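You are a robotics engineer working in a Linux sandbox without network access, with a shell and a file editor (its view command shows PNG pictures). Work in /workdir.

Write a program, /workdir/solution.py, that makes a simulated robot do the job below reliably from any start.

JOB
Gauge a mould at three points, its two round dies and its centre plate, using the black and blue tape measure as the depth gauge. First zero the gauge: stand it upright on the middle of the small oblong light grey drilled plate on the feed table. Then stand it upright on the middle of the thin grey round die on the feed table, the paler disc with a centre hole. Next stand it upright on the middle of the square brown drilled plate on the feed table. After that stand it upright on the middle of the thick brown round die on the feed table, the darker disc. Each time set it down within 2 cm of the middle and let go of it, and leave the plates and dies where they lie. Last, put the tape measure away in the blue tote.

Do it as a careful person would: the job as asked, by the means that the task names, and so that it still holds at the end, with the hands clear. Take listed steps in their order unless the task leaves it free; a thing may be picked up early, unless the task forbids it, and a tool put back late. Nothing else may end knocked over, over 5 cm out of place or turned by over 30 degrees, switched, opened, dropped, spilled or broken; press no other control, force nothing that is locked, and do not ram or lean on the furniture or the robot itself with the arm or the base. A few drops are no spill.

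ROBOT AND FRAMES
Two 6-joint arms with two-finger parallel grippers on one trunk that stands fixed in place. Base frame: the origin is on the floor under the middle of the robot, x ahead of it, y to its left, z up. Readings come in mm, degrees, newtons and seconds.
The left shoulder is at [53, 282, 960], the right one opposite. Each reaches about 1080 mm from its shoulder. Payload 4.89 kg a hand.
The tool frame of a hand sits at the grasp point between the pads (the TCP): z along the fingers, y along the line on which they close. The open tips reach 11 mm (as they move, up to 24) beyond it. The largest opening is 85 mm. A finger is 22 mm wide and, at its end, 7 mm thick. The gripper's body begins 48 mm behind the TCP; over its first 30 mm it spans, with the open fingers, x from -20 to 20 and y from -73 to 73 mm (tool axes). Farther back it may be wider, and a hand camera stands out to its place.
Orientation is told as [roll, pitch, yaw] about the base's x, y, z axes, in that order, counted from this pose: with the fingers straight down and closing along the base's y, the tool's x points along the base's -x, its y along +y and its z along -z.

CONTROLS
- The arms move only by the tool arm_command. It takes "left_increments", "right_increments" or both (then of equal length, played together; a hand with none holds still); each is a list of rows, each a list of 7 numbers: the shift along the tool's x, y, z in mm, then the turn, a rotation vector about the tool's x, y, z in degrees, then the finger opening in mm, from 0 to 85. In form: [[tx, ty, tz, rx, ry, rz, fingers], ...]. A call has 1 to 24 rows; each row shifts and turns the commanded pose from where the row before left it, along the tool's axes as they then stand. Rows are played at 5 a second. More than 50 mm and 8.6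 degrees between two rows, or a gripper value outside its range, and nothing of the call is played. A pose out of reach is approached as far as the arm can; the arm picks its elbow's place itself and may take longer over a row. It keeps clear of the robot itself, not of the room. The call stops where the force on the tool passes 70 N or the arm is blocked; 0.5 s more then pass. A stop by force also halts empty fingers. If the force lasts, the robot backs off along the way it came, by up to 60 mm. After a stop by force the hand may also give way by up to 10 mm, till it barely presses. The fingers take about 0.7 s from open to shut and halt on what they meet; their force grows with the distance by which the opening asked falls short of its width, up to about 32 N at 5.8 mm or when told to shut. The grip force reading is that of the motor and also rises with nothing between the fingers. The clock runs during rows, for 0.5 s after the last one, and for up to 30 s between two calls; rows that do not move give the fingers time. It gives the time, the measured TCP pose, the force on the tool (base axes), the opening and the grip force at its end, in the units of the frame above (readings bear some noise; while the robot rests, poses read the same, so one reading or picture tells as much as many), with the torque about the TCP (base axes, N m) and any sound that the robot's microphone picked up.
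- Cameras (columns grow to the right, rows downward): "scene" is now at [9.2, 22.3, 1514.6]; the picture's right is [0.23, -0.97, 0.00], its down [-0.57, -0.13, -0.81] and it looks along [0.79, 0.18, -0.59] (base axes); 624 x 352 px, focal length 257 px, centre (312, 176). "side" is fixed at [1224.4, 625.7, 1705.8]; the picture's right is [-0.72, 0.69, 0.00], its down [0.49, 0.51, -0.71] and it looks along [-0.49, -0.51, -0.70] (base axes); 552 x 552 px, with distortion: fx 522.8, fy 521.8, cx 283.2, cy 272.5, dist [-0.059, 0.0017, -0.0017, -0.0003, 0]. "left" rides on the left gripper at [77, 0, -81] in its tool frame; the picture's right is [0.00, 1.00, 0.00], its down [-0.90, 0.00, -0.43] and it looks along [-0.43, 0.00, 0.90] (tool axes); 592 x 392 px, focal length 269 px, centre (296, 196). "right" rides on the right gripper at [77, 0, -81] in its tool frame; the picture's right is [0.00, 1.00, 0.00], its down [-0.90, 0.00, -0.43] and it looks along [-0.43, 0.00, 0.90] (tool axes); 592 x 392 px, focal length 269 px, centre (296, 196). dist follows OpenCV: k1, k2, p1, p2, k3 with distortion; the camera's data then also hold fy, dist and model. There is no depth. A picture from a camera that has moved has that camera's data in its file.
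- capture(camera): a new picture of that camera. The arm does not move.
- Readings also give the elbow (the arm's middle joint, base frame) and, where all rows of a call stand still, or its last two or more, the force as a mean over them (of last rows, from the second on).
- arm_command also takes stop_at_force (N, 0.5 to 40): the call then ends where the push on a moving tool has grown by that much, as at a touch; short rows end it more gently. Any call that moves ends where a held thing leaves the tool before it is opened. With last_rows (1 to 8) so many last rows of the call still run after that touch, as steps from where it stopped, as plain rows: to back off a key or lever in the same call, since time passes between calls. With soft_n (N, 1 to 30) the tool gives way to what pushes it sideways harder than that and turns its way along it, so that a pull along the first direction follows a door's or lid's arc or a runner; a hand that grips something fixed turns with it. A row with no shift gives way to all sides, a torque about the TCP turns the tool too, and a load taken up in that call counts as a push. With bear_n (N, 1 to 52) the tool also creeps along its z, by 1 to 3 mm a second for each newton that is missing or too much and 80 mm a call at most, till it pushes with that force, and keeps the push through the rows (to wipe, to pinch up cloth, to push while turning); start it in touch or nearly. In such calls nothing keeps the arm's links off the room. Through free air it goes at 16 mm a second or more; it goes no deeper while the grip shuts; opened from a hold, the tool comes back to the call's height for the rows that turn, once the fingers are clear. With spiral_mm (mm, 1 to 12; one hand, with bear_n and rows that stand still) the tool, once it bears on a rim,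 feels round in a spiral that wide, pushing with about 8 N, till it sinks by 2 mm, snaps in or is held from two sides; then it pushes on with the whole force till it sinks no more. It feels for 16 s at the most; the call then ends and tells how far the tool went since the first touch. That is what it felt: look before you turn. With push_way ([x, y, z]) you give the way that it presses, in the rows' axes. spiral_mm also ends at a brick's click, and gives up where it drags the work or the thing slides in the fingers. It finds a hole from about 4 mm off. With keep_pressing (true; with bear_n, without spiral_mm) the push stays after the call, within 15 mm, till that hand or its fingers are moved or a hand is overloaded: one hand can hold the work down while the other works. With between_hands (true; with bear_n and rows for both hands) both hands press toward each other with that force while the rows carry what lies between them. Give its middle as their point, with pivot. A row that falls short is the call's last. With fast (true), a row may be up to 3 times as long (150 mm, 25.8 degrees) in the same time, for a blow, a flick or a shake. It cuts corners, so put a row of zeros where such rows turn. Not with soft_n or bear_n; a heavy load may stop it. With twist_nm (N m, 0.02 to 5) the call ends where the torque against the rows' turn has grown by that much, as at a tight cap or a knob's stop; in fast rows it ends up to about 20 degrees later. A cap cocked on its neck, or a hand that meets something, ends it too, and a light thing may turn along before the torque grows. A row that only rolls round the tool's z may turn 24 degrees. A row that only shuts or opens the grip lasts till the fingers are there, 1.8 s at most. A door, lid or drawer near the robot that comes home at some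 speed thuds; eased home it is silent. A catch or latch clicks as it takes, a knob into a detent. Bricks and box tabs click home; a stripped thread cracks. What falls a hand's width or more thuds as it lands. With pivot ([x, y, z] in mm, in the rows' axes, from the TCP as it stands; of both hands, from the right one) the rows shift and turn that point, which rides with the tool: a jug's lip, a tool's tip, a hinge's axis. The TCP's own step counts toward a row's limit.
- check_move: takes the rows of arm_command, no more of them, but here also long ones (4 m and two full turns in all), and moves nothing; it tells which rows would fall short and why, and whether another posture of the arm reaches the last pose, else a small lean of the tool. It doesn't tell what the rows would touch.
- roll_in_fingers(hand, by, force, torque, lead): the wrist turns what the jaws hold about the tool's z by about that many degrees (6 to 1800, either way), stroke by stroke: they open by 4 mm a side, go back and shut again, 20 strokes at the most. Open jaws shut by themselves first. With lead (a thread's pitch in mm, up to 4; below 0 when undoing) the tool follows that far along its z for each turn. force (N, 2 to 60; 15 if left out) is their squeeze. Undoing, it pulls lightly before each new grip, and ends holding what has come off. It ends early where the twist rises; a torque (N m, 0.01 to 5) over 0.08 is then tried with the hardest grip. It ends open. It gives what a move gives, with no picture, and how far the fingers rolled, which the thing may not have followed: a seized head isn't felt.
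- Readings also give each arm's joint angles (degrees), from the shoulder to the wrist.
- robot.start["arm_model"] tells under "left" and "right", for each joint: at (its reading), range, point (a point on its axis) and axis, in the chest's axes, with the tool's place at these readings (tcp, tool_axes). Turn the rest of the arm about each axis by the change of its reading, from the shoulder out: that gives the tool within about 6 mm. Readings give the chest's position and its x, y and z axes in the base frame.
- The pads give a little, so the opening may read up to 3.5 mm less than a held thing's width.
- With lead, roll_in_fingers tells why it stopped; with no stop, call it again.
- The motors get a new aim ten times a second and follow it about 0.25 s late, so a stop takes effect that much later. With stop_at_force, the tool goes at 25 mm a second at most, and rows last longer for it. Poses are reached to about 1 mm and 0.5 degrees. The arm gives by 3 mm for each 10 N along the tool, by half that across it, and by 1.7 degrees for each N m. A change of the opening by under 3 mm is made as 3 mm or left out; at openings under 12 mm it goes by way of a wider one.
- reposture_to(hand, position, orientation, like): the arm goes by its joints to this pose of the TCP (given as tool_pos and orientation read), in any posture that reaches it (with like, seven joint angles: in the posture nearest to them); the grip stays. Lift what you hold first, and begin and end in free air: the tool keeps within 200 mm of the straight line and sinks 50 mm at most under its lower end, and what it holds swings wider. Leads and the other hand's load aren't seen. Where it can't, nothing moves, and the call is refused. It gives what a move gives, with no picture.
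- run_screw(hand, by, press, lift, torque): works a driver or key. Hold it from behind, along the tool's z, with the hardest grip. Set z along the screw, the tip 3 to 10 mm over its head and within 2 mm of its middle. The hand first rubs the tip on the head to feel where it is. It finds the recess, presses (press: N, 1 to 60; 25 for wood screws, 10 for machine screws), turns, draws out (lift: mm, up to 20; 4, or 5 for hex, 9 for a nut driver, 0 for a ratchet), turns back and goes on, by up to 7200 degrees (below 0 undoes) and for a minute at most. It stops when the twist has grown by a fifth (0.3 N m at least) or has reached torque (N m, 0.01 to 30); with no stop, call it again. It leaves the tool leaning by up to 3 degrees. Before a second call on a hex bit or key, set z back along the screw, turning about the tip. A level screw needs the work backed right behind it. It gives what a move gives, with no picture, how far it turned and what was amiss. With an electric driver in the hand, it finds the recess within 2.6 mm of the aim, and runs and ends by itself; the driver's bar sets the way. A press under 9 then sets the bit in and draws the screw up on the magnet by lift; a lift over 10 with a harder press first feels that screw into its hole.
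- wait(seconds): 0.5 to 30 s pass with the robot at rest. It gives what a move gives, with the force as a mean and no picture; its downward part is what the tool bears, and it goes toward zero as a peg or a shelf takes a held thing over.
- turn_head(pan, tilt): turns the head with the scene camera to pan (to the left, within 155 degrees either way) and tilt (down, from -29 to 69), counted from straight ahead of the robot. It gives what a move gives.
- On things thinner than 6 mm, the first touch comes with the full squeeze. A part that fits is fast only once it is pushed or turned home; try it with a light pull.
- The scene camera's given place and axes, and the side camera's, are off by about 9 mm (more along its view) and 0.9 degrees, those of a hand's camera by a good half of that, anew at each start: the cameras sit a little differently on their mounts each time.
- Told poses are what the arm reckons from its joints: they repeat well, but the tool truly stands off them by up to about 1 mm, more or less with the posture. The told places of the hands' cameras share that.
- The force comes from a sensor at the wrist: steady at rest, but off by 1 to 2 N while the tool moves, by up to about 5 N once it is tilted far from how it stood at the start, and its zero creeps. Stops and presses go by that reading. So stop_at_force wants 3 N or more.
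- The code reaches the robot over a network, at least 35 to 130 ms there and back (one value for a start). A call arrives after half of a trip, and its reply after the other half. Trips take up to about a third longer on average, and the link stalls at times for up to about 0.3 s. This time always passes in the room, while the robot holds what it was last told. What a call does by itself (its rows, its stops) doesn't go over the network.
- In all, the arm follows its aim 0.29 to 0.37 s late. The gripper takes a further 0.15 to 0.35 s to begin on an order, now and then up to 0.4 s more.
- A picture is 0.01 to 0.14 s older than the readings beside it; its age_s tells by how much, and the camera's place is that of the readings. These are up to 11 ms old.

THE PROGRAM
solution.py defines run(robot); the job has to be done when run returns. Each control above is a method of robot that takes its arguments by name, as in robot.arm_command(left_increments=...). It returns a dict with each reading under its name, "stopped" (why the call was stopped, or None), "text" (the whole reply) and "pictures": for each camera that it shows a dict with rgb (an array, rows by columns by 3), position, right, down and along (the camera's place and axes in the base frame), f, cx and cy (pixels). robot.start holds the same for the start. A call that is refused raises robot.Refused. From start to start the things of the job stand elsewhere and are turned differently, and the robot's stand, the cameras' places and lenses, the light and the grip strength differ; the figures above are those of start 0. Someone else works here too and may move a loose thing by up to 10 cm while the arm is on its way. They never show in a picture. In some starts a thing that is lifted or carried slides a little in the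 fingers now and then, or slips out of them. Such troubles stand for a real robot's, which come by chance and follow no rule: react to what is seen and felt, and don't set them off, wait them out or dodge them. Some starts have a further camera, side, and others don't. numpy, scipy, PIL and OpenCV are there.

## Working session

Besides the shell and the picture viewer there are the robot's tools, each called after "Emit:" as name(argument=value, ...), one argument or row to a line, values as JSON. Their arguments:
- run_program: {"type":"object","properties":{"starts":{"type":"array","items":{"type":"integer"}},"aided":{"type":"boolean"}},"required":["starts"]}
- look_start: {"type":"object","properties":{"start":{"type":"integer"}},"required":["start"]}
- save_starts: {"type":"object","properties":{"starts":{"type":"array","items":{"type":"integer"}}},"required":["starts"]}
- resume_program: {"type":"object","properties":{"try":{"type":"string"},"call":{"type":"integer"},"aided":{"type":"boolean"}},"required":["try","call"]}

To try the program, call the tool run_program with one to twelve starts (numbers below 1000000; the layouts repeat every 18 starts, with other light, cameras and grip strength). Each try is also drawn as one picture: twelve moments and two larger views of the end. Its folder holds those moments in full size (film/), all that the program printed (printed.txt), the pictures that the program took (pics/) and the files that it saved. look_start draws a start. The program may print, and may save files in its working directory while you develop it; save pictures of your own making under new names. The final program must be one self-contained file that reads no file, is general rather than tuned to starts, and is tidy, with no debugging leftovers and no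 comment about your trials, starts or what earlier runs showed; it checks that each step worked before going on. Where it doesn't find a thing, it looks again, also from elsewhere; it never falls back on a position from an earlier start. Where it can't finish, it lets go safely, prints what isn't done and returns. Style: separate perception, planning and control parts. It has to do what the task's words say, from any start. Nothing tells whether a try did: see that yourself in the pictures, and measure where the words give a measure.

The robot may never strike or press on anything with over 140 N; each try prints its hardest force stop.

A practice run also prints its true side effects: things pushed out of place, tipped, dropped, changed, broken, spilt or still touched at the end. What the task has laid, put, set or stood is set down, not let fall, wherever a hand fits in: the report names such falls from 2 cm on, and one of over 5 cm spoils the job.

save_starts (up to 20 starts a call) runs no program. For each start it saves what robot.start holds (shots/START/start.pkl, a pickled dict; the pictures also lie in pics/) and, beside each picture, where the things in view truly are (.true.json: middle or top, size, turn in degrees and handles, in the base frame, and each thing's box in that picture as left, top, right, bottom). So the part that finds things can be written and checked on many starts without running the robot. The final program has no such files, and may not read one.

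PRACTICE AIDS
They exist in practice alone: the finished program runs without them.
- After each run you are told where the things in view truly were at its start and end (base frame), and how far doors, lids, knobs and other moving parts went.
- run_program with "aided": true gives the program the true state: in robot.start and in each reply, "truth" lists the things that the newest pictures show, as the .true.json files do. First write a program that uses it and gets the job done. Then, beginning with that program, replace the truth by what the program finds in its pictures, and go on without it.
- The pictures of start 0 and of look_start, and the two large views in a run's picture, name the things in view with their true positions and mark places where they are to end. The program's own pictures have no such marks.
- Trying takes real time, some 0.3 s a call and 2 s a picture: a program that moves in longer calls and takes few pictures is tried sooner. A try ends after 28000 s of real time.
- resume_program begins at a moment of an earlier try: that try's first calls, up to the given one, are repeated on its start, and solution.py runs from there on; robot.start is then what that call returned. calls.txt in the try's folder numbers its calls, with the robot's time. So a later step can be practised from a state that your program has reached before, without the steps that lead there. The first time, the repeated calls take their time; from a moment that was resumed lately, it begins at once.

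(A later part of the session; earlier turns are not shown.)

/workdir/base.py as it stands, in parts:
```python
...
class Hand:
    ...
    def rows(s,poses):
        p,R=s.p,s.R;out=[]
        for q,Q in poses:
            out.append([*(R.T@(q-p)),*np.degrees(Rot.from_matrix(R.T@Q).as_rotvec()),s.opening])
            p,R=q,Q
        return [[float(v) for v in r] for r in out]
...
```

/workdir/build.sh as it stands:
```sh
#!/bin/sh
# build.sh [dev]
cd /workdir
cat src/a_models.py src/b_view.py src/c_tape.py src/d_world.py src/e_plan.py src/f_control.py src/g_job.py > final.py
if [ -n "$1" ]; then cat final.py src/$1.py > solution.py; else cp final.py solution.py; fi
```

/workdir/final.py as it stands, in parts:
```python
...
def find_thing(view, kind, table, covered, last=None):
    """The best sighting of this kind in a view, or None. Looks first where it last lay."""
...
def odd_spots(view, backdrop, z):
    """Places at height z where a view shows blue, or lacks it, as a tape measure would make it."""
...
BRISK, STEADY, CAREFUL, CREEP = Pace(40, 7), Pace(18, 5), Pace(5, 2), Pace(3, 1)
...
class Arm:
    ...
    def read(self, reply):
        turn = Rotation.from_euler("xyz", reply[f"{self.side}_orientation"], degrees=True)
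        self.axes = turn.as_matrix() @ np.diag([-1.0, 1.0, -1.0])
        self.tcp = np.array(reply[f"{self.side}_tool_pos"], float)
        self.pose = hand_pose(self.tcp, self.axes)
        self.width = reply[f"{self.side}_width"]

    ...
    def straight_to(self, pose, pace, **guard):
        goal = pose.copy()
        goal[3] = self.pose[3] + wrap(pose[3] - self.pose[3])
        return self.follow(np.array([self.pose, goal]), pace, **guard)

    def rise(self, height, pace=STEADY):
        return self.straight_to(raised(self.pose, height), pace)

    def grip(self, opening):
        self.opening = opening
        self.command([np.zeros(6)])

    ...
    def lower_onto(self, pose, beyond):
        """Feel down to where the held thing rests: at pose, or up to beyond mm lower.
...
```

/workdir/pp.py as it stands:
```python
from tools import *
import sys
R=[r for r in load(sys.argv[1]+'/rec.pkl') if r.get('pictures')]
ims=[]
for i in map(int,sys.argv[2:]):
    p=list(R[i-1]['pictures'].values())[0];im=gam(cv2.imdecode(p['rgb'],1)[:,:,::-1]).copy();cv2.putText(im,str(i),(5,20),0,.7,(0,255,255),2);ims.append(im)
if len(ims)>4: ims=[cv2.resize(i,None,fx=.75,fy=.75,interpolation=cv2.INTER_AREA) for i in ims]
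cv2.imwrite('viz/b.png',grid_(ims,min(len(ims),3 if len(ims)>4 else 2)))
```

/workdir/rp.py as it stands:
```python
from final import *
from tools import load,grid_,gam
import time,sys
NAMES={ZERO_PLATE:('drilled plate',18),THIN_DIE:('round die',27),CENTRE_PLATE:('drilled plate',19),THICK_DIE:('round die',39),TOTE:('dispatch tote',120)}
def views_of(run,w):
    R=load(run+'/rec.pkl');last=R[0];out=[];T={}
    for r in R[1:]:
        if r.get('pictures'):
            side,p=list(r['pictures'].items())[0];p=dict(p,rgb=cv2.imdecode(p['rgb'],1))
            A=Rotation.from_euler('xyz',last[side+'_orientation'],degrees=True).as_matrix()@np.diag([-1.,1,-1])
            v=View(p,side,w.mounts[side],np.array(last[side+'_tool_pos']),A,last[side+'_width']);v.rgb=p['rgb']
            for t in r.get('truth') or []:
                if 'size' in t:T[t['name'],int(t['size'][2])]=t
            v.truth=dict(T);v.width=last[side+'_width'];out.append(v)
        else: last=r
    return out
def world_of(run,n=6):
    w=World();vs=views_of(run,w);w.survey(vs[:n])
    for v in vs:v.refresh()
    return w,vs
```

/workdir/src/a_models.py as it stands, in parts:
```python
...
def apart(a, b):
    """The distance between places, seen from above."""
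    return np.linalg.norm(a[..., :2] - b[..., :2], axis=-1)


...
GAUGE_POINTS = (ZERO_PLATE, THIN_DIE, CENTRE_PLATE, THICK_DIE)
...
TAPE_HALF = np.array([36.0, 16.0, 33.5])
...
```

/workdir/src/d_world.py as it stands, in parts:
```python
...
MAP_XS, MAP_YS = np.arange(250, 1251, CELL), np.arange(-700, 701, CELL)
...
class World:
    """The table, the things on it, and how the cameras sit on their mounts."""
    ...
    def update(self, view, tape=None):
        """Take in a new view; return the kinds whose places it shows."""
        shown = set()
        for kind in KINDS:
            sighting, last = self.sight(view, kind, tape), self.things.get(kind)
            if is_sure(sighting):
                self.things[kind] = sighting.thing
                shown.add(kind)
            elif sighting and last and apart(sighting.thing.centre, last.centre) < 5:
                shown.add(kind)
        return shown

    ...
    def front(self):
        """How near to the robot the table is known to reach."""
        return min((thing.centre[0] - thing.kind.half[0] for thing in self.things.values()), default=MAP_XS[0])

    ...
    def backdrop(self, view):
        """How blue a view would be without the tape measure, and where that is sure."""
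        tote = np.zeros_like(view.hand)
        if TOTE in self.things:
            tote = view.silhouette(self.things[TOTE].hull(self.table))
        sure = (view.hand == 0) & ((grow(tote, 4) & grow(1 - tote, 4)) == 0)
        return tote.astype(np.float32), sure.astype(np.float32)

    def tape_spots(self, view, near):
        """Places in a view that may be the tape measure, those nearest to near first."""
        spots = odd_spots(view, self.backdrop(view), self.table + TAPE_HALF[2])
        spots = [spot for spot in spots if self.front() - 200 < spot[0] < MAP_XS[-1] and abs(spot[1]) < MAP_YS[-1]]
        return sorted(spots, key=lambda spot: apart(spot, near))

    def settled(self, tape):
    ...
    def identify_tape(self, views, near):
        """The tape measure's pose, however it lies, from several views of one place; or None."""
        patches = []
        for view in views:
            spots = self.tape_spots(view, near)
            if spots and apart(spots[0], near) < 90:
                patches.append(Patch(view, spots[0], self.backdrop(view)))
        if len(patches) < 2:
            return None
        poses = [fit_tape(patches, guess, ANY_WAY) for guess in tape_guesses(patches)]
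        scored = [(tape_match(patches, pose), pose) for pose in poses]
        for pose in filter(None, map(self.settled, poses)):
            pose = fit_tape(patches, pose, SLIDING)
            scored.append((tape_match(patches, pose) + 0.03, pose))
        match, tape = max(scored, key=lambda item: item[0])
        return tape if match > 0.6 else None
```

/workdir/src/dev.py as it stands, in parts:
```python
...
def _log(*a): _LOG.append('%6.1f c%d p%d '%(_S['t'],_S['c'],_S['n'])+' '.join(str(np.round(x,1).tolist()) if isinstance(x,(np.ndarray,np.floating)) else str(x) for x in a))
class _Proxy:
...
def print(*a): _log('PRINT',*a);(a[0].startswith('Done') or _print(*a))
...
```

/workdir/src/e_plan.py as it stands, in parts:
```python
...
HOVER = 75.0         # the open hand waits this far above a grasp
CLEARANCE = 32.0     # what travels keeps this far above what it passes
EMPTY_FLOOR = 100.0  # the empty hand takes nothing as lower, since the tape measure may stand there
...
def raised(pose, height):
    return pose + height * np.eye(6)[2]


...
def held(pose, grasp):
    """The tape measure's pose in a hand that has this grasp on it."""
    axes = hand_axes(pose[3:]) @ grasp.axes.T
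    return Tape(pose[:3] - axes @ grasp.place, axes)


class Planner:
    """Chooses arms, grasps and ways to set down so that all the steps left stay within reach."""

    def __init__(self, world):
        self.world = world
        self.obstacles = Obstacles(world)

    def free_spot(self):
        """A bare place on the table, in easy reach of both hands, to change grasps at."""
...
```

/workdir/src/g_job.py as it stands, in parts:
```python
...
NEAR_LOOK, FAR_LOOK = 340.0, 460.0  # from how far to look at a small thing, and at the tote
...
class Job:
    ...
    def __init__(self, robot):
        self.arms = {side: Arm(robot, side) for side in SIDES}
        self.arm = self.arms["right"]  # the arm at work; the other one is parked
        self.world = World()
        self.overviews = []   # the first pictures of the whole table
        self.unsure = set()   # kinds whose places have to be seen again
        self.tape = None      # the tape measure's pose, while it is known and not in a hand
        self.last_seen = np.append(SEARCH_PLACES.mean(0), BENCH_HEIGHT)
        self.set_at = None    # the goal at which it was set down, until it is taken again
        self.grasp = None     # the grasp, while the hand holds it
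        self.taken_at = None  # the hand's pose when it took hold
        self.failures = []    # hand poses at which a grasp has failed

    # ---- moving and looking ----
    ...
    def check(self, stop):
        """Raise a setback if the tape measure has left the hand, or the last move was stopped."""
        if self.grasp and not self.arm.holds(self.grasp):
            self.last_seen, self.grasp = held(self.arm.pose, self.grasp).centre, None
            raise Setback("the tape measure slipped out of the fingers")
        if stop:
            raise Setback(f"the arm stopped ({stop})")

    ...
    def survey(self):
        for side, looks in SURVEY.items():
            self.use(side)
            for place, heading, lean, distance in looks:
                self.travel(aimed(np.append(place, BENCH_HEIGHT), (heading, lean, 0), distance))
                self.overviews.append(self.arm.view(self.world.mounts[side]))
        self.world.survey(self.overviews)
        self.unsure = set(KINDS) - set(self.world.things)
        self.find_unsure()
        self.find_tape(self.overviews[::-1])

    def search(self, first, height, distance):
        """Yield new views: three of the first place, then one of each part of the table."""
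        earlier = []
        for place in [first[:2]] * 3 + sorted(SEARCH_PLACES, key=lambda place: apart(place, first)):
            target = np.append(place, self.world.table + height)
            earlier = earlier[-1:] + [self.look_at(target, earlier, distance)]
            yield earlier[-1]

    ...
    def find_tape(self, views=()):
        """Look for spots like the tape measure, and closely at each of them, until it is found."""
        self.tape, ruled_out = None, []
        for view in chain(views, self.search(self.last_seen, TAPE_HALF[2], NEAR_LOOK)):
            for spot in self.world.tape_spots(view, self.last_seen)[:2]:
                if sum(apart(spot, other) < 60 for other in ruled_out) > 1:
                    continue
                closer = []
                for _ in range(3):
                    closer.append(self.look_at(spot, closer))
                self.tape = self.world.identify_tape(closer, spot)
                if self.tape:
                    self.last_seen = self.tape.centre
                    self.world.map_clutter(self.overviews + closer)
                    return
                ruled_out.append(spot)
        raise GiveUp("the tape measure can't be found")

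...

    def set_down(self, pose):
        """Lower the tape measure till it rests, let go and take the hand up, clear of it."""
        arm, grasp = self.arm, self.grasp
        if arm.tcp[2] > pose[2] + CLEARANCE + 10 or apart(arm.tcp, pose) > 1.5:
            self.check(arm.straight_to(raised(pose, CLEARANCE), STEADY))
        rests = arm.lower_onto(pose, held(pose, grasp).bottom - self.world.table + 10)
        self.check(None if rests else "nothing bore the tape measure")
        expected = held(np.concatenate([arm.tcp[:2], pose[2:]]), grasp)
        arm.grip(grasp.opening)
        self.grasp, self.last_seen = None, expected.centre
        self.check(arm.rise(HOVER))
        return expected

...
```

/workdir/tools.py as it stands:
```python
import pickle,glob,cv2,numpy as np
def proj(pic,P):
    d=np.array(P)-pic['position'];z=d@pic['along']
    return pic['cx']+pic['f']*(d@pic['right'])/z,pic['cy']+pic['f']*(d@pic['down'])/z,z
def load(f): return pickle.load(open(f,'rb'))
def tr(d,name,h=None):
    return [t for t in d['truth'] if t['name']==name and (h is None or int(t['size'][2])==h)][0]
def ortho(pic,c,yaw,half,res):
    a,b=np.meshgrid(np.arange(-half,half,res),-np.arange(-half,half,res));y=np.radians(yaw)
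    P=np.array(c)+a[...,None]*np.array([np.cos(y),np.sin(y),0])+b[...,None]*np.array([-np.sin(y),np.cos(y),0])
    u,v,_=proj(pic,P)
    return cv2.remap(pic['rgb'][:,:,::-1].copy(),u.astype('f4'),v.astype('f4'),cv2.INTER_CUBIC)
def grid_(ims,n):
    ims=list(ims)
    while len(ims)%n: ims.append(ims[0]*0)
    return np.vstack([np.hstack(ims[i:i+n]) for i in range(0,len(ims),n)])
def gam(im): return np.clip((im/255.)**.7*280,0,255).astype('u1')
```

```bash
cd /workdir && python3 - <<'E'
def sub(f,a,b):
    s=open(f).read(); assert s.count(a)==1,(f,a,s.count(a)); open(f,'w').write(s.replace(a,b))
sub('src/d_world.py','''            elif sighting and last and apart(sighting.thing.centre, last.centre) < 5:
                shown.add(kind)''','''            elif sighting and last and apart(sighting.thing.centre, last.centre) < kind.half[0] / 10:
                shown.add(kind)''')
sub('src/d_world.py','''    def tape_spots(self, view, near):
        """Places in a view that may be the tape measure, those nearest to near first."""
        spots = odd_spots(view, self.backdrop(view), self.table + TAPE_HALF[2])
        spots = [spot for spot in spots if self.front() - 200 < spot[0] < MAP_XS[-1] and abs(spot[1]) < MAP_YS[-1]]
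        return sorted(spots, key=lambda spot: apart(spot, near))
''','''    def tape_spots(self, views, near):
        """Places that may be the tape measure: first those that most views show, and the nearest."""
        spots = [spot for view in views
                 for spot in odd_spots(view, self.backdrop(view), self.table + TAPE_HALF[2])
                 if self.front() - 200 < spot[0] < MAP_XS[-1] and abs(spot[1]) < MAP_YS[-1]]
        return sorted(spots, key=lambda spot: (-sum(apart(spot, other) < 30 for other in spots),
                                               apart(spot, near)))
''')
sub('src/d_world.py','''            spots = self.tape_spots(view, near)''','''            spots = self.tape_spots([view], near)''')
sub('src/g_job.py','''        for view in chain(views, self.search(self.last_seen, TAPE_HALF[2], NEAR_LOOK)):
            for spot in self.world.tape_spots(view, self.last_seen)[:2]:''','''        further = ([view] for view in self.search(self.last_seen, TAPE_HALF[2], NEAR_LOOK))
        for batch in chain([views], further):
            for spot in self.world.tape_spots(batch, self.last_seen)[:2 * len(batch)]:''')
sub('src/g_job.py','''self.find_tape(self.overviews[::-1])''','''self.find_tape(self.overviews)''')
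sub('src/e_plan.py','''CLEARANCE = 32.0 ''','''CLEARANCE = 42.0 ''')
sub('src/g_job.py','''        arm, grasp = self.arm, self.grasp
        if arm.tcp[2] > pose[2] + CLEARANCE + 10 or apart(arm.tcp, pose) > 1.5:
            self.check(arm.straight_to(raised(pose, CLEARANCE), STEADY))
        rests = arm.lower_onto(pose, held(pose, grasp).bottom - self.world.table + 10)
        self.check(None if rests else "nothing bore the tape measure")
        expected = held(np.concatenate([arm.tcp[:2], pose[2:]]), grasp)
        arm.grip(grasp.opening)
''','''        arm = self.arm
        self.touch_down(pose, CLEARANCE)
        slide = (pose[2] - arm.tcp[2]) / arm.axes[2, 2]
        if slide > 8:  # it touched early, so it has slid out along the fingers: aim again
            self.grasp = slid(self.grasp, slide)
            pose = np.concatenate([pose[:3] - slide * arm.axes[:, 2], pose[3:]])
            self.check(arm.rise(10, CAREFUL))
            self.touch_down(pose, 10)
        expected = held(np.concatenate([arm.tcp[:2], pose[2:]]), self.grasp)
        arm.grip(self.grasp.opening)
''')
sub('src/g_job.py','''    def set_down(self, pose):''','''    def touch_down(self, pose, height):
        """From this height above the pose, lower the tape measure till something bears it."""
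        arm = self.arm
        if arm.tcp[2] > pose[2] + height + 10 or apart(arm.tcp, pose) > 1.5:
            self.check(arm.straight_to(raised(pose, height), STEADY))
        rests = arm.lower_onto(pose, held(pose, self.grasp).bottom - self.world.table + 10)
        self.check(None if rests else "nothing bore the tape measure")

    def set_down(self, pose):''')
sub('src/e_plan.py','''class Planner:''','''def slid(grasp, distance):
    """The grasp after the tape measure has slid this far towards the finger tips."""
    return grasp._replace(place=grasp.place - distance * grasp.axes[:, 2])


class Planner:''')
E
cat > src/drop.py <<'E'
exec(open('/workdir/src/dev.py').read()) if False else None
E
cat src/dev.py > src/drop.py
cat >> src/drop.py <<'E'
# ---- fault injection: open the fingers in the middle of some carries ----
_cmd=_Proxy.arm_command
def _faulty(s,**k):
    side='left' if 'left_increments' in k else 'right';key=side+'_increments';rows=k[key]
    if not hasattr(s,'rng'):
        s.rng=np.random.default_rng(int(abs(s.start['left_tool_pos'][0]*10+s.start['right_tool_pos'][1]*1000))+SALT);s.left=DROPS;s.w=85
    far=np.linalg.norm(np.sum(rows,0)[:2]) if len(rows)>3 else 0
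    if s.left and rows[0][6]==0 and s.w>20 and far>50 and 'stop_at_force' not in k and s.rng.random()<CHANCE:
        s.left-=1;n=int(s.rng.integers(1,len(rows)))
        new=[list(r) for r in rows]
        for r in new[n-1:]: r[6]=min(s.w+12,85)
        _log('INJECT drop at row',n,'of',len(rows))
        _cmd(s,**{key:new});r=_cmd(s,**{key:[[0,0,0,0,0,0,0]]})
    else: r=_cmd(s,**k)
    s.w=r[side+'_width'];return r
_Proxy.arm_command=_faulty
SALT,DROPS,CHANCE=0,2,0.4
E
./build.sh drop; python3 -c "import solution"
```

```text
(no output)
```

Emit:
run_program(
  starts=[18,19,21,24,27,32],
  aided=true,
)

```text
start 18: the program ran to its end; ended at 320 s after 151 calls; force stops 0; side effects: none; picture: runs/010_start18/film.png
truly, at the start (base frame, mm): tape measure middle [771.0, -66.0, 813.0], turned -90.0 degrees; drilled plate middle [697.0, -165.0, 789.0], turned 82.0 degrees; round die middle [951.0, -242.0, 794.0], turned -102.0 degrees; drilled plate middle [940.0, -90.0, 789.0], turned -90.0 degrees; round die middle [797.0, 106.0, 800.0], turned 124.0 degrees; dispatch tote middle [812.0, 374.0, 840.0], turned 64.0 degrees
truly, at the end (base frame, mm): tape measure middle [831.0, 415.0, 817.0], turned -60.0 degrees; drilled plate middle [697.0, -165.0, 789.0], turned 82.0 degrees; round die middle [951.0, -242.0, 794.0], turned -102.0 degrees; drilled plate middle [940.0, -90.0, 789.0], turned -90.0 degrees; round die middle [797.0, 106.0, 800.0], turned 124.0 degrees; dispatch tote middle [812.0, 374.0, 840.0], turned 64.0 degrees
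truly, parts that move: emergency stop knob slides from 0 (shut) to 8 (open) mm: 0 at the start, 0 to 0 on the way, 0 at the end; start button slides from 0 (shut) to 5 (open) mm: -0 at the start, -0 to -0 on the way, -0 at the end; stop button slides from 0 (shut) to 5 (open) mm: -0 at the start, -0 to -0 on the way, -0 at the end; mode selector turns from 0 (shut) to 60 (open) degrees: 0 at the start, 0 to 0 on the way, 0 at the end; counter reset button slides from 0 (shut) to 5 (open) mm: -0 at the start, -0 to -0 on the way, -0 at the end; bench scale tare button slides from 0 (shut) to 2 (open) mm: -0 at the start, -0 to -0 on the way, -0 at the end
On the way to the light grey plate: the tape measure slipped out of the fingers.
On the way to the thin grey die: the tape measure slipped out of the fingers.
end 320.1 s 42 pictures; steps done 5

start 19: the program ran to its end; ended at 324 s after 157 calls; force stops 0; side effects: none; picture: runs/010_start19/film.png
truly, at the start (base frame, mm): tape measure middle [847.0, 47.0, 813.0], turned -90.0 degrees; drilled plate middle [697.0, -107.0, 789.0], turned -120.0 degrees; round die middle [890.0, -230.0, 794.0], turned -90.0 degrees; drilled plate middle [918.0, -89.0, 789.0], turned -12.0 degrees; round die middle [907.0, 156.0, 800.0], turned 109.0 degrees; dispatch tote middle [696.0, 364.0, 840.0], turned -91.0 degrees
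truly, at the end (base frame, mm): tape measure middle [718.0, 365.0, 817.0], turned -135.0 degrees; drilled plate middle [697.0, -107.0, 789.0], turned -120.0 degrees; round die middle [890.0, -230.0, 794.0], turned -90.0 degrees; drilled plate middle [918.0, -89.0, 789.0], turned -12.0 degrees; round die middle [907.0, 156.0, 800.0], turned 109.0 degrees; dispatch tote middle [696.0, 364.0, 840.0], turned -91.0 degrees
truly, parts that move: bench scale tare button slides from 0 (shut) to 2 (open) mm: -0 at the start, -0 to -0 on the way, -0 at the end; emergency stop knob slides from 0 (shut) to 8 (open) mm: 0 at the start, 0 to 0 on the way, 0 at the end; start button slides from 0 (shut) to 5 (open) mm: -0 at the start, -0 to -0 on the way, -0 at the end; stop button slides from 0 (shut) to 5 (open) mm: -0 at the start, -0 to -0 on the way, -0 at the end; mode selector turns from 0 (shut) to 60 (open) degrees: 0 at the start, 0 to 0 on the way, 0 at the end
On the way to the light grey plate: the tape measure slipped out of the fingers.
end 324.3 s 44 pictures; steps done 5

start 21: the program ran to its end; ended at 333 s after 150 calls; force stops 0; side effects: none; picture: runs/010_start21/film.png
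truly, at the start (base frame, mm): tape measure middle [683.0, -43.0, 813.0], turned -90.0 degrees; drilled plate middle [634.0, -191.0, 789.0], turned -17.0 degrees; round die middle [799.0, -295.0, 794.0], turned 93.0 degrees; drilled plate middle [924.0, -142.0, 789.0], turned -11.0 degrees; round die middle [780.0, 29.0, 800.0], turned 9.0 degrees; dispatch tote middle [793.0, 273.0, 840.0], turned -80.0 degrees
truly, at the end (base frame, mm): tape measure middle [770.0, 267.0, 817.0], turned -135.0 degrees; drilled plate middle [634.0, -191.0, 789.0], turned -17.0 degrees; round die middle [799.0, -295.0, 794.0], turned 93.0 degrees; drilled plate middle [924.0, -142.0, 789.0], turned -11.0 degrees; round die middle [780.0, 29.0, 800.0], turned 9.0 degrees; dispatch tote middle [793.0, 273.0, 840.0], turned -80.0 degrees
truly, parts that move: bench scale tare button slides from 0 (shut) to 2 (open) mm: -0 at the start, -0 to -0 on the way, -0 at the end; emergency stop knob slides from 0 (shut) to 8 (open) mm: 0 at the start, 0 to 0 on the way, 0 at the end; start button slides from 0 (shut) to 5 (open) mm: -0 at the start, -0 to -0 on the way, -0 at the end; stop button slides from 0 (shut) to 5 (open) mm: -0 at the start, -0 to -0 on the way, -0 at the end; mode selector turns from 0 (shut) to 60 (open) degrees: 0 at the start, 0 to 0 on the way, 0 at the end; counter reset button slides from 0 (shut) to 5 (open) mm: -0 at the start, -0 to -0 on the way, -0 at the end
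On the way to the light grey plate: the tape measure slipped out of the fingers.
On the way to the thin grey die: the tape measure slipped out of the fingers.
end 332.6 s 41 pictures; steps done 5

start 24: the program ran to its end; ended at 350 s after 171 calls; force stops 0; side effects: none; picture: runs/010_start24/film.png
truly, at the start (base frame, mm): tape measure middle [625.0, 100.0, 813.0], turned -90.0 degrees; drilled plate middle [577.0, -130.0, 789.0], turned -132.0 degrees; round die middle [834.0, -201.0, 794.0], turned 138.0 degrees; drilled plate middle [840.0, -40.0, 789.0], turned -90.0 degrees; round die middle [831.0, 117.0, 800.0], turned -175.0 degrees; dispatch tote middle [675.0, 387.0, 840.0], turned 74.0 degrees; emergency stop knob middle [835.0, -320.0, 869.0], slid to 0.0 (shut 0.0, open 8.0)
truly, at the end (base frame, mm): tape measure middle [731.0, 69.0, 796.0], turned -42.0 degrees; drilled plate middle [577.0, -130.0, 789.0], turned -132.0 degrees; round die middle [834.0, -201.0, 794.0], turned 138.0 degrees; drilled plate middle [840.0, -40.0, 789.0], turned -90.0 degrees; round die middle [831.0, 117.0, 800.0], turned -175.0 degrees; dispatch tote middle [675.0, 387.0, 840.0], turned 74.0 degrees
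truly, parts that move: emergency stop knob slides from 0 (shut) to 8 (open) mm: 0 at the start, 0 to 0 on the way, 0 at the end; bench scale tare button slides from 0 (shut) to 2 (open) mm: -0 at the start, -0 to -0 on the way, -0 at the end; start button slides from 0 (shut) to 5 (open) mm: -0 at the start, -0 to -0 on the way, -0 at the end; stop button slides from 0 (shut) to 5 (open) mm: -0 at the start, -0 to -0 on the way, -0 at the end; mode selector turns from 0 (shut) to 60 (open) degrees: 0 at the start, 0 to 0 on the way, 0 at the end; counter reset button slides from 0 (shut) to 5 (open) mm: -0 at the start, -0 to -0 on the way, -0 at the end
On the way to the light grey plate: the tape measure slipped out of the fingers.
On the way to the thick brown die: the arm stopped (the arm fell short).
On the way to the thick brown die: the arm stopped (the arm fell short).
On the way to the thick brown die: the arm stopped (the arm fell short).
On the way to the thick brown die: the arm stopped (the arm fell short).
On the way to the thick brown die: the arm stopped (the arm fell short).
On the way to the thick brown die: the arm stopped (the arm fell short).
On the way to the thick brown die: the arm stopped (the arm fell short).
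On the way to the thick brown die: the arm stopped (the arm fell short).
On the way to the thick brown die: the arm stopped (the arm fell short).
On the way to the thick brown die: the arm stopped (the arm fell short).
On the way to the thick brown die: the arm stopped (the arm fell short).
On the way to the thick brown die: the arm stopped (the arm fell short).
On the way to the thick brown die: the arm stopped (the arm fell short).
Stopping: the tape measure couldn't be set down at the thick brown die. Not done: thick brown die, blue tote.
end 349.6 s 37 pictures; steps done 3

start 27: the program ran to its end; ended at 287 s after 139 calls; force stops 0; side effects: none; picture: runs/010_start27/film.png
truly, at the start (base frame, mm): tape measure middle [715.0, -52.0, 813.0], turned -90.0 degrees; drilled plate middle [637.0, -197.0, 789.0], turned -135.0 degrees; round die middle [859.0, -305.0, 794.0], turned -161.0 degrees; drilled plate middle [851.0, -132.0, 789.0], turned -113.0 degrees; round die middle [829.0, 23.0, 800.0], turned -172.0 degrees; dispatch tote middle [676.0, 262.0, 840.0], turned -82.0 degrees
truly, at the end (base frame, mm): tape measure middle [635.0, -196.0, 831.0], turned -119.0 degrees; drilled plate middle [637.0, -197.0, 789.0], turned -135.0 degrees; round die middle [859.0, -305.0, 794.0], turned -161.0 degrees; drilled plate middle [851.0, -132.0, 789.0], turned -113.0 degrees; round die middle [829.0, 23.0, 800.0], turned -172.0 degrees; dispatch tote middle [676.0, 262.0, 840.0], turned -82.0 degrees
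truly, parts that move: bench scale tare button slides from 0 (shut) to 2 (open) mm: -0 at the start, -0 to -0 on the way, -0 at the end; emergency stop knob slides from 0 (shut) to 8 (open) mm: 0 at the start, 0 to 0 on the way, 0 at the end; start button slides from 0 (shut) to 5 (open) mm: -0 at the start, -0 to -0 on the way, -0 at the end; stop button slides from 0 (shut) to 5 (open) mm: -0 at the start, -0 to -0 on the way, -0 at the end; mode selector turns from 0 (shut) to 60 (open) degrees: 0 at the start, 0 to 0 on the way, 0 at the end
On the way to the light grey plate: the tape measure slipped out of the fingers.
On the way to the thin grey die: the thin grey die isn't to be seen.
Stopping: the thin grey die can't be found. Not done: thin grey die, square brown plate, thick brown die, blue tote.
end 287.0 s 44 pictures; steps done 1

start 32: the program ran to its end; ended at 301 s after 153 calls; force stops 0; side effects: none; picture: runs/010_start32/film.png
truly, at the start (base frame, mm): tape measure middle [530.0, -63.0, 813.0], turned -90.0 degrees; drilled plate middle [602.0, -238.0, 789.0], turned 91.0 degrees; round die middle [812.0, -270.0, 794.0], turned 2.0 degrees; drilled plate middle [771.0, -118.0, 789.0], turned -175.0 degrees; round die middle [783.0, 43.0, 800.0], turned 133.0 degrees; dispatch tote middle [588.0, 302.0, 840.0], turned -66.0 degrees; emergency stop knob middle [735.0, -420.0, 869.0], slid to 0.0 (shut 0.0, open 8.0); start button middle [720.0, -485.0, 852.0], slid to -0.0 (shut 0.0, open 5.0); stop button middle [720.0, -535.0, 852.0], slid to -0.0 (shut 0.0, open 5.0); mode selector middle [730.0, -600.0, 854.0], turned to 0.0 degrees (shut 0.0, open 60.0); lid middle [830.0, 405.0, 990.0], turned -90.0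 degrees; counter reset button middle [715.0, -695.0, 852.0], slid to -0.0 (shut 0.0, open 5.0)
truly, at the end (base frame, mm): tape measure middle [608.0, 313.0, 817.0], turned -120.0 degrees; drilled plate middle [602.0, -238.0, 789.0], turned 91.0 degrees; round die middle [812.0, -270.0, 794.0], turned 2.0 degrees; drilled plate middle [771.0, -118.0, 789.0], turned -175.0 degrees; round die middle [783.0, 43.0, 800.0], turned 133.0 degrees; dispatch tote middle [588.0, 302.0, 840.0], turned -66.0 degrees
truly, parts that move: emergency stop knob slides from 0 (shut) to 8 (open) mm: 0 at the start, 0 to 0 on the way, 0 at the end; start button slides from 0 (shut) to 5 (open) mm: -0 at the start, -0 to -0 on the way, -0 at the end; stop button slides from 0 (shut) to 5 (open) mm: -0 at the start, -0 to -0 on the way, -0 at the end; mode selector turns from 0 (shut) to 60 (open) degrees: 0 at the start, 0 to 0 on the way, 0 at the end; counter reset button slides from 0 (shut) to 5 (open) mm: -0 at the start, -0 to -0 on the way, -0 at the end; bench scale tare button slides from 0 (shut) to 2 (open) mm: -0 at the start, -0 to -0 on the way, -0 at the end
On the way to the light grey plate: the tape measure slipped out of the fingers.
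end 301.0 s 43 pictures; steps done 5
```

```bash
cd /workdir && grep -v "look\|stop stopped" runs/010_start24/log.txt | head -48 | cut -c1-230; echo; grep -v "stop stopped" runs/010_start27/log.txt | tail -32 | cut -c1-200; python3 pp.py runs/010_start27 30 31 32 33 37 38 39 40 41
```

```text
  32.0 c15 p6 survey 778.2 front 535.1 {'right': [5.5, 0.6, -8.7, -0.2, -0.2, -0.5], 'left': [0.1, 3.2, 3.6, 0.2, 0.3, -0.3]} {'light': [0.1, 0.7], 'thin': [-0.1, 0.9], 'square': [0.2, 0.7], 'thick': [0.1, 0.7]}
  56.2 c23 p10   identify [629.7, 95.9, 811.7] [623.9, 100.5, 811.7] yaw -90 tilt 0 err [-1.1, 0.5, -1.3] true yaw -90.0 tilt 1 0.93
  56.2 c23 p10 move right 32.0 0 [623.9, 98.6, 816.8, 90.4, 20.0, 0.0] light grey plate
  70.7 c26 p11   confirm [624.3, 100.7, 811.7] yaw -90 tilt 0 err [-0.7, 0.7, -1.3] true yaw -90.0 tilt 1 0.98
  79.2 c29 p11   ending [576.8, -131.3, 834.8, 90.0, 20.0, 0.0]
  81.5 c30 p11 INJECT drop at row 4 of 15
  90.7 c33 p11     follow right 18 to [576.6, -191.3, 878.1, 89.9, 19.9, -0.1] top 971.8 err [-0.2, -0.0, 1.3] 0.0 None
  90.7 c33 p11 PRINT On the way to the light grey plate: the tape measure slipped out of the fingers.
 121.3 c48 p17   identify [605.5, 76.8, 811.7] [607.6, 62.4, 811.7] yaw -78 tilt 0 err [-0.4, 0.4, -1.3] true yaw -78.0 tilt 1 0.91
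 121.3 c48 p17 move right 32.0 0 [607.2, 64.2, 816.8, -78.2, 20.0, -0.0] light grey plate
 133.8 c51 p18   confirm [607.8, 61.8, 811.7] yaw -78 tilt 0 err [-0.2, -0.2, -1.3] true yaw -78.0 tilt 1 0.99
 141.9 c54 p18   ending [577.3, -128.4, 834.8, -90.0, 20.0, 0.0]
 158.7 c64 p21   confirm [575.7, -129.9, 829.7] yaw -90 tilt 0 err [-0.3, 0.1, -1.3] true yaw -90.0 tilt 1 0.98
 158.7 c64 p21 is_at light grey plate True 1.3 true 1.0
 158.7 c64 p21 PRINT Done: light grey plate.
 158.7 c64 p21 move right 32.0 0 [575.7, -131.7, 834.8, 89.8, 20.0, 0.0] thin grey die
 168.8 c68 p22   confirm [576.2, -128.8, 829.7] yaw -90 tilt 0 err [0.2, 1.2, -1.3] true yaw -90.0 tilt 1 0.98
 176.9 c71 p22   ending [832.8, -201.3, 843.8, 75.0, 20.0, 0.0]
 197.0 c82 p25   confirm [834.3, -202.1, 838.7] yaw -105 tilt 0 err [0.3, 0.9, -1.3] true yaw -105.0 tilt 1 0.98
 197.0 c82 p25 is_at thin grey die True 0.6 true 2.0
 197.0 c82 p25 PRINT Done: thin grey die.
 197.0 c82 p25 move right 32.0 0 [833.8, -203.9, 843.8, 74.9, 20.0, 0.0] square brown plate
 200.8 c85 p26   confirm [834.3, -202.1, 838.7] yaw -105 tilt 0 err [0.3, 0.9, -1.3] true yaw -105.0 tilt 1 0.98
 208.3 c88 p26   ending [840.0, -41.0, 835.8, 90.0, 20.0, 0.0]
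 224.9 c98 p29   confirm [840.5, -39.1, 830.7] yaw -90 tilt 0 err [-0.5, 1.9, -1.3] true yaw -90.0 tilt 1 0.98
 224.9 c98 p29 is_at square brown plate True 0.4 true 1.4
 224.9 c98 p29 PRINT Done: square brown plate.
 224.9 c98 p29 move right 32.0 0 [840.5, -41.8, 835.4, 89.9, 30.0, 0.0] thick brown die
 228.9 c101 p30   confirm [840.5, -39.1, 830.7] yaw -90 tilt 0 err [-0.5, 1.9, -1.3] true yaw -90.0 tilt 1 0.99
 236.8 c104 p30   ending [830.2, 115.0, 855.4, 75.0, 30.0, 0.0]
 241.7 c107 p31 INJECT drop at row 4 of 6
 258.1 c118 p33   confirm None 0.02
 273.9 c127 p37   identify [730.1, 67.8, 811.7] [731.5, 70.2, 794.2] yaw -43 tilt 90 err [0.5, 1.2, -1.8] true yaw -42.0 tilt 90 0.95
 273.9 c127 p37 is_at thick brown die False 110.3 true 110.9
 273.9 c127 p37 move left 72.0 12 [726.6, 64.9, 798.4, 47.2, 60.0, 0.0] thick brown die
 288.4 c130 p37     follow left 40 to [716.9, 78.2, 1038.4, 51.4, 58.0, 0.4] top 1249.3 err [-9.7, 13.3, 103.7] 85.1 the arm fell short
 288.4 c130 p37 PRINT On the way to the thick brown die: the arm stopped (the arm fell short).
 291.0 c132 p37 is_at thick brown die False 110.3 true 110.9
 291.0 c132 p37 move left 72.0 12 [726.6, 64.9, 798.4, 47.2, 60.0, 0.0] thick brown die
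 292.8 c133 p37     follow left 40 to [716.9, 78.1, 1058.2, 50.9, 58.0, 0.2] top 1058.1 err [-9.7, 13.2, 123.5] 85.1 the arm fell short
 292.8 c133 p37 PRINT On the way to the thick brown die: the arm stopped (the arm fell short).
 295.4 c135 p37 is_at thick brown die False 110.3 true 110.9
 295.4 c135 p37 move left 72.0 12 [726.6, 64.9, 798.4, 47.2, 60.0, 0.0] thick brown die
 297.2 c136 p37     follow left 40 to [718.4, 77.0, 1078.6, 50.9, 58.1, 0.2] top 1078.3 err [-8.2, 12.1, 143.9] 85.1 the arm fell short
 297.2 c136 p37 PRINT On the way to the thick brown die: the arm stopped (the arm fell short).
 299.8 c138 p37 is_at thick brown die False 110.3 true 110.9
 299.8 c138 p37 move left 72.0 12 [726.6, 64.9, 798.4, 47.2, 60.0, 0.0] thick brown die
 301.4 c139 p37     follow left 40 to [718.6, 76.8, 1098.1, 50.9, 58.1, 0.2] top 1098.1 err [-8.0, 11.9, 163.4] 85.1 the arm fell short

 154.2 c72 p23   confirm [647.3, -179.5, 830.4] yaw -120 tilt 0 err [-0.7, -0.5, -0.6] true yaw -120.0 tilt 1 0.97
 161.4 c75 p23   ending [637.5, -195.3, 835.5, -120.0, 20.0, 0.0]
 165.3 c78 p24   look right {'light': [-0.5, 0.2]}
 167.5 c80 p25   look right {'light': [-0.5, 0.2]}
 176.7 c85 p26   look right {'light': [-0.4, 0.0]}
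 176.7 c85 p26   confirm [636.0, -197.1, 830.4] yaw -120 tilt 0 err [-1.0, -0.1, -0.6] true yaw -120.0 tilt 1 0.97
 176.7 c85 p26 is_at light grey plate True 0.6 true 0.0
 176.7 c85 p26 PRINT Done: light grey plate.
 176.7 c85 p26 move right 32.0 0 [635.1, -198.7, 835.5, 60.1, 20.0, -0.0] thin grey die
 186.7 c89 p27   look right {'light': [-0.2, 1.0], 'square': [-1.4, 0.1]}
 186.7 c89 p27   confirm [636.9, -195.1, 830.4] yaw -120 tilt 0 err [-0.1, 1.9, -0.6] true yaw -120.0 tilt 1 0.97
 193.7 c92 p27   ending [841.4, 34.3, 844.5, 60.0, 20.0, 0.0]
 200.4 c95 p28   look right {'thick': [0.1, -0.5]}
 203.0 c97 p29   look right {'square': [-1.3, 1.5], 'thick': [0.1, 0.8]}
 205.9 c99 p30   look right {'square': [-1.3, 1.5], 'thick': [-1.4, 1.5]}
 209.5 c101 p31   look right {'thick': [1.0, 0.8]}
 209.5 c101 p31 PRINT On the way to the thin grey die: the thin grey die isn't to be seen.
 230.4 c111 p32   look right {'light': [-0.2, 0.6], 'square': [-1.1, 0.1]}
 232.0 c113 p33   look right {'light': [-0.2, 0.6], 'square': [-1.1, 0.1]}
 237.0 c115 p34   look right {'light': [-0.4, 0.3], 'square': [-1.2, -0.8]}
 241.7 c117 p35   look right {'light': [-0.4, 0.3], 'square': [-1.0, -1.0], 'thick': [-0.2, -1.3]}
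 241.7 c117 p35   identify [627.2, -215.4, 812.4] [634.5, -195.2, 830.4] yaw -119 tilt 0 err [-0.5, 0.8, -0.6] true yaw -119.0 tilt 1 0.96
 247.2 c119 p36   look right {'light': [-0.8, 1.3], 'square': [-0.8, -0.1], 'thick': [-0.3, -0.7]}
 250.4 c121 p37   look right {'light': [-0.4, 1.6], 'square': [-1.5, 1.9], 'thick': [-1.0, 0.9], 'blue': [1.9, -1.9]}
 253.4 c123 p38   look right {'square': [-1.4, 2.3], 'thick': [-0.9, 1.6], 'blue': [1.3, 0.9]}
 256.7 c125 p39   look right {'light': [-1.0, 1.0], 'square': [-0.6, -0.2], 'thick': [0.1, -1.1]}
 260.8 c127 p40   look right {'square': [-2.8, 4.1], 'thick': [-2.4, 2.5], 'blue': [1.1, 0.8]}
 264.8 c129 p41   look right {'light': [-1.0, 1.0]}
 269.1 c131 p42   look right {'light': [0.2, 2.0], 'square': [0.4, 0.8], 'thick': [-2.4, 2.5]}
 274.8 c133 p43   look right {'light': [0.2, 2.0], 'blue': [-6.3, 0.6]}
 279.5 c135 p44   look right {'light': [0.2, 2.0]}
 279.5 c135 p44 PRINT Stopping: the thin grey die can't be found. Not done: thin grey die, square brown plate, thick brown die, blue tote.
```

View /workdir/viz/b.png

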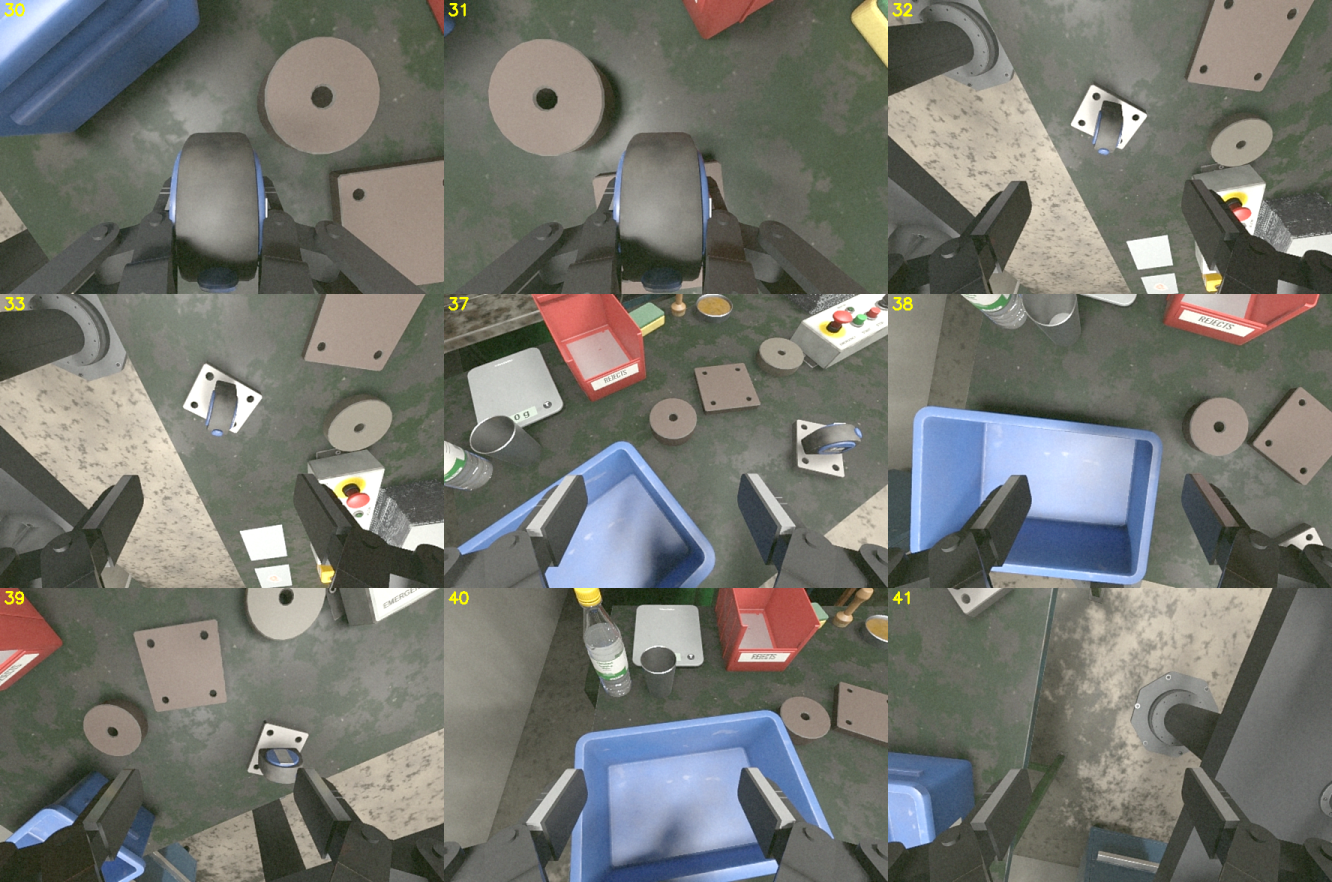

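```bash
cd /workdir && head -5 runs/010_start27/log.txt | cut -c1-330; cat > t11.py <<'E'
from rp import *
import glob
for run in sys.argv[1:]:
    w=World();vs=views_of(run,w)
    T=vs[-1].truth
    print(run)
    for k in GAUGE_POINTS:
        o=[]
        for v in vs[:6]:
            s=find_thing(v,k,780.,np.zeros_like(v.hand))
            o.append('-' if not s else '%d/%.2f/%.2f'%(apart(s.thing.centre,np.array(T[NAMES[k]]['centre'])),s.match,s.seen))
        print('  ',k.name[:6],*o)
E
python3 t11.py runs/010_start27; python3 pp.py runs/010_start27 1 2 3 4 5 6
```

```text
  32.2 c16 p6 survey 778.9 front 529.7 {'right': [1.4, 3.0, 4.8, 0.1, 0.3, 0.5], 'left': [-3.6, 2.2, 14.0, -0.4, -0.0, -0.2]} {'light': [-0.2, 1.3], 'thin': [-22.3, 320.0], 'square': [-0.7, 0.4], 'thick': [-0.0, -0.3], 'blue': [2.7, -1.6]}
  41.8 c18 p7   look right {'light': [-0.7, 1.0], 'square': [-1.6, 0.8], 'thick': [-1.3, 0.4]}
  47.3 c20 p8   look right {'light': [-1.0, 0.5], 'square': [-2.0, -0.1], 'thick': [-1.0, -0.5], 'blue': [2.7, -1.6]}
  50.9 c22 p9   look right {'light': [-1.0, 1.2], 'square': [-0.6, -0.1], 'thick': [-0.3, -0.5], 'blue': [2.7, -1.6]}
  50.9 c22 p9   identify [718.5, -47.8, 812.4] [713.5, -51.5, 812.4] yaw -89 tilt 0 err [-1.5, 0.5, -0.6] true yaw -90.0 tilt 1 0.92
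runs/010_start27
   light  - - 18/0.88/0.88 5/1.00/0.51 6/1.00/1.00 2/1.00/1.00
   thin g - - 309/1.00/1.00 5/1.00/1.00 5/1.00/1.00 4/1.00/1.00
   square 10/1.00/1.00 - - 5/1.00/1.00 6/1.00/1.00 5/1.00/1.00
   thick  8/1.00/1.00 11/1.00/1.00 - 6/1.00/1.00 6/1.00/0.65 6/1.00/1.00
```

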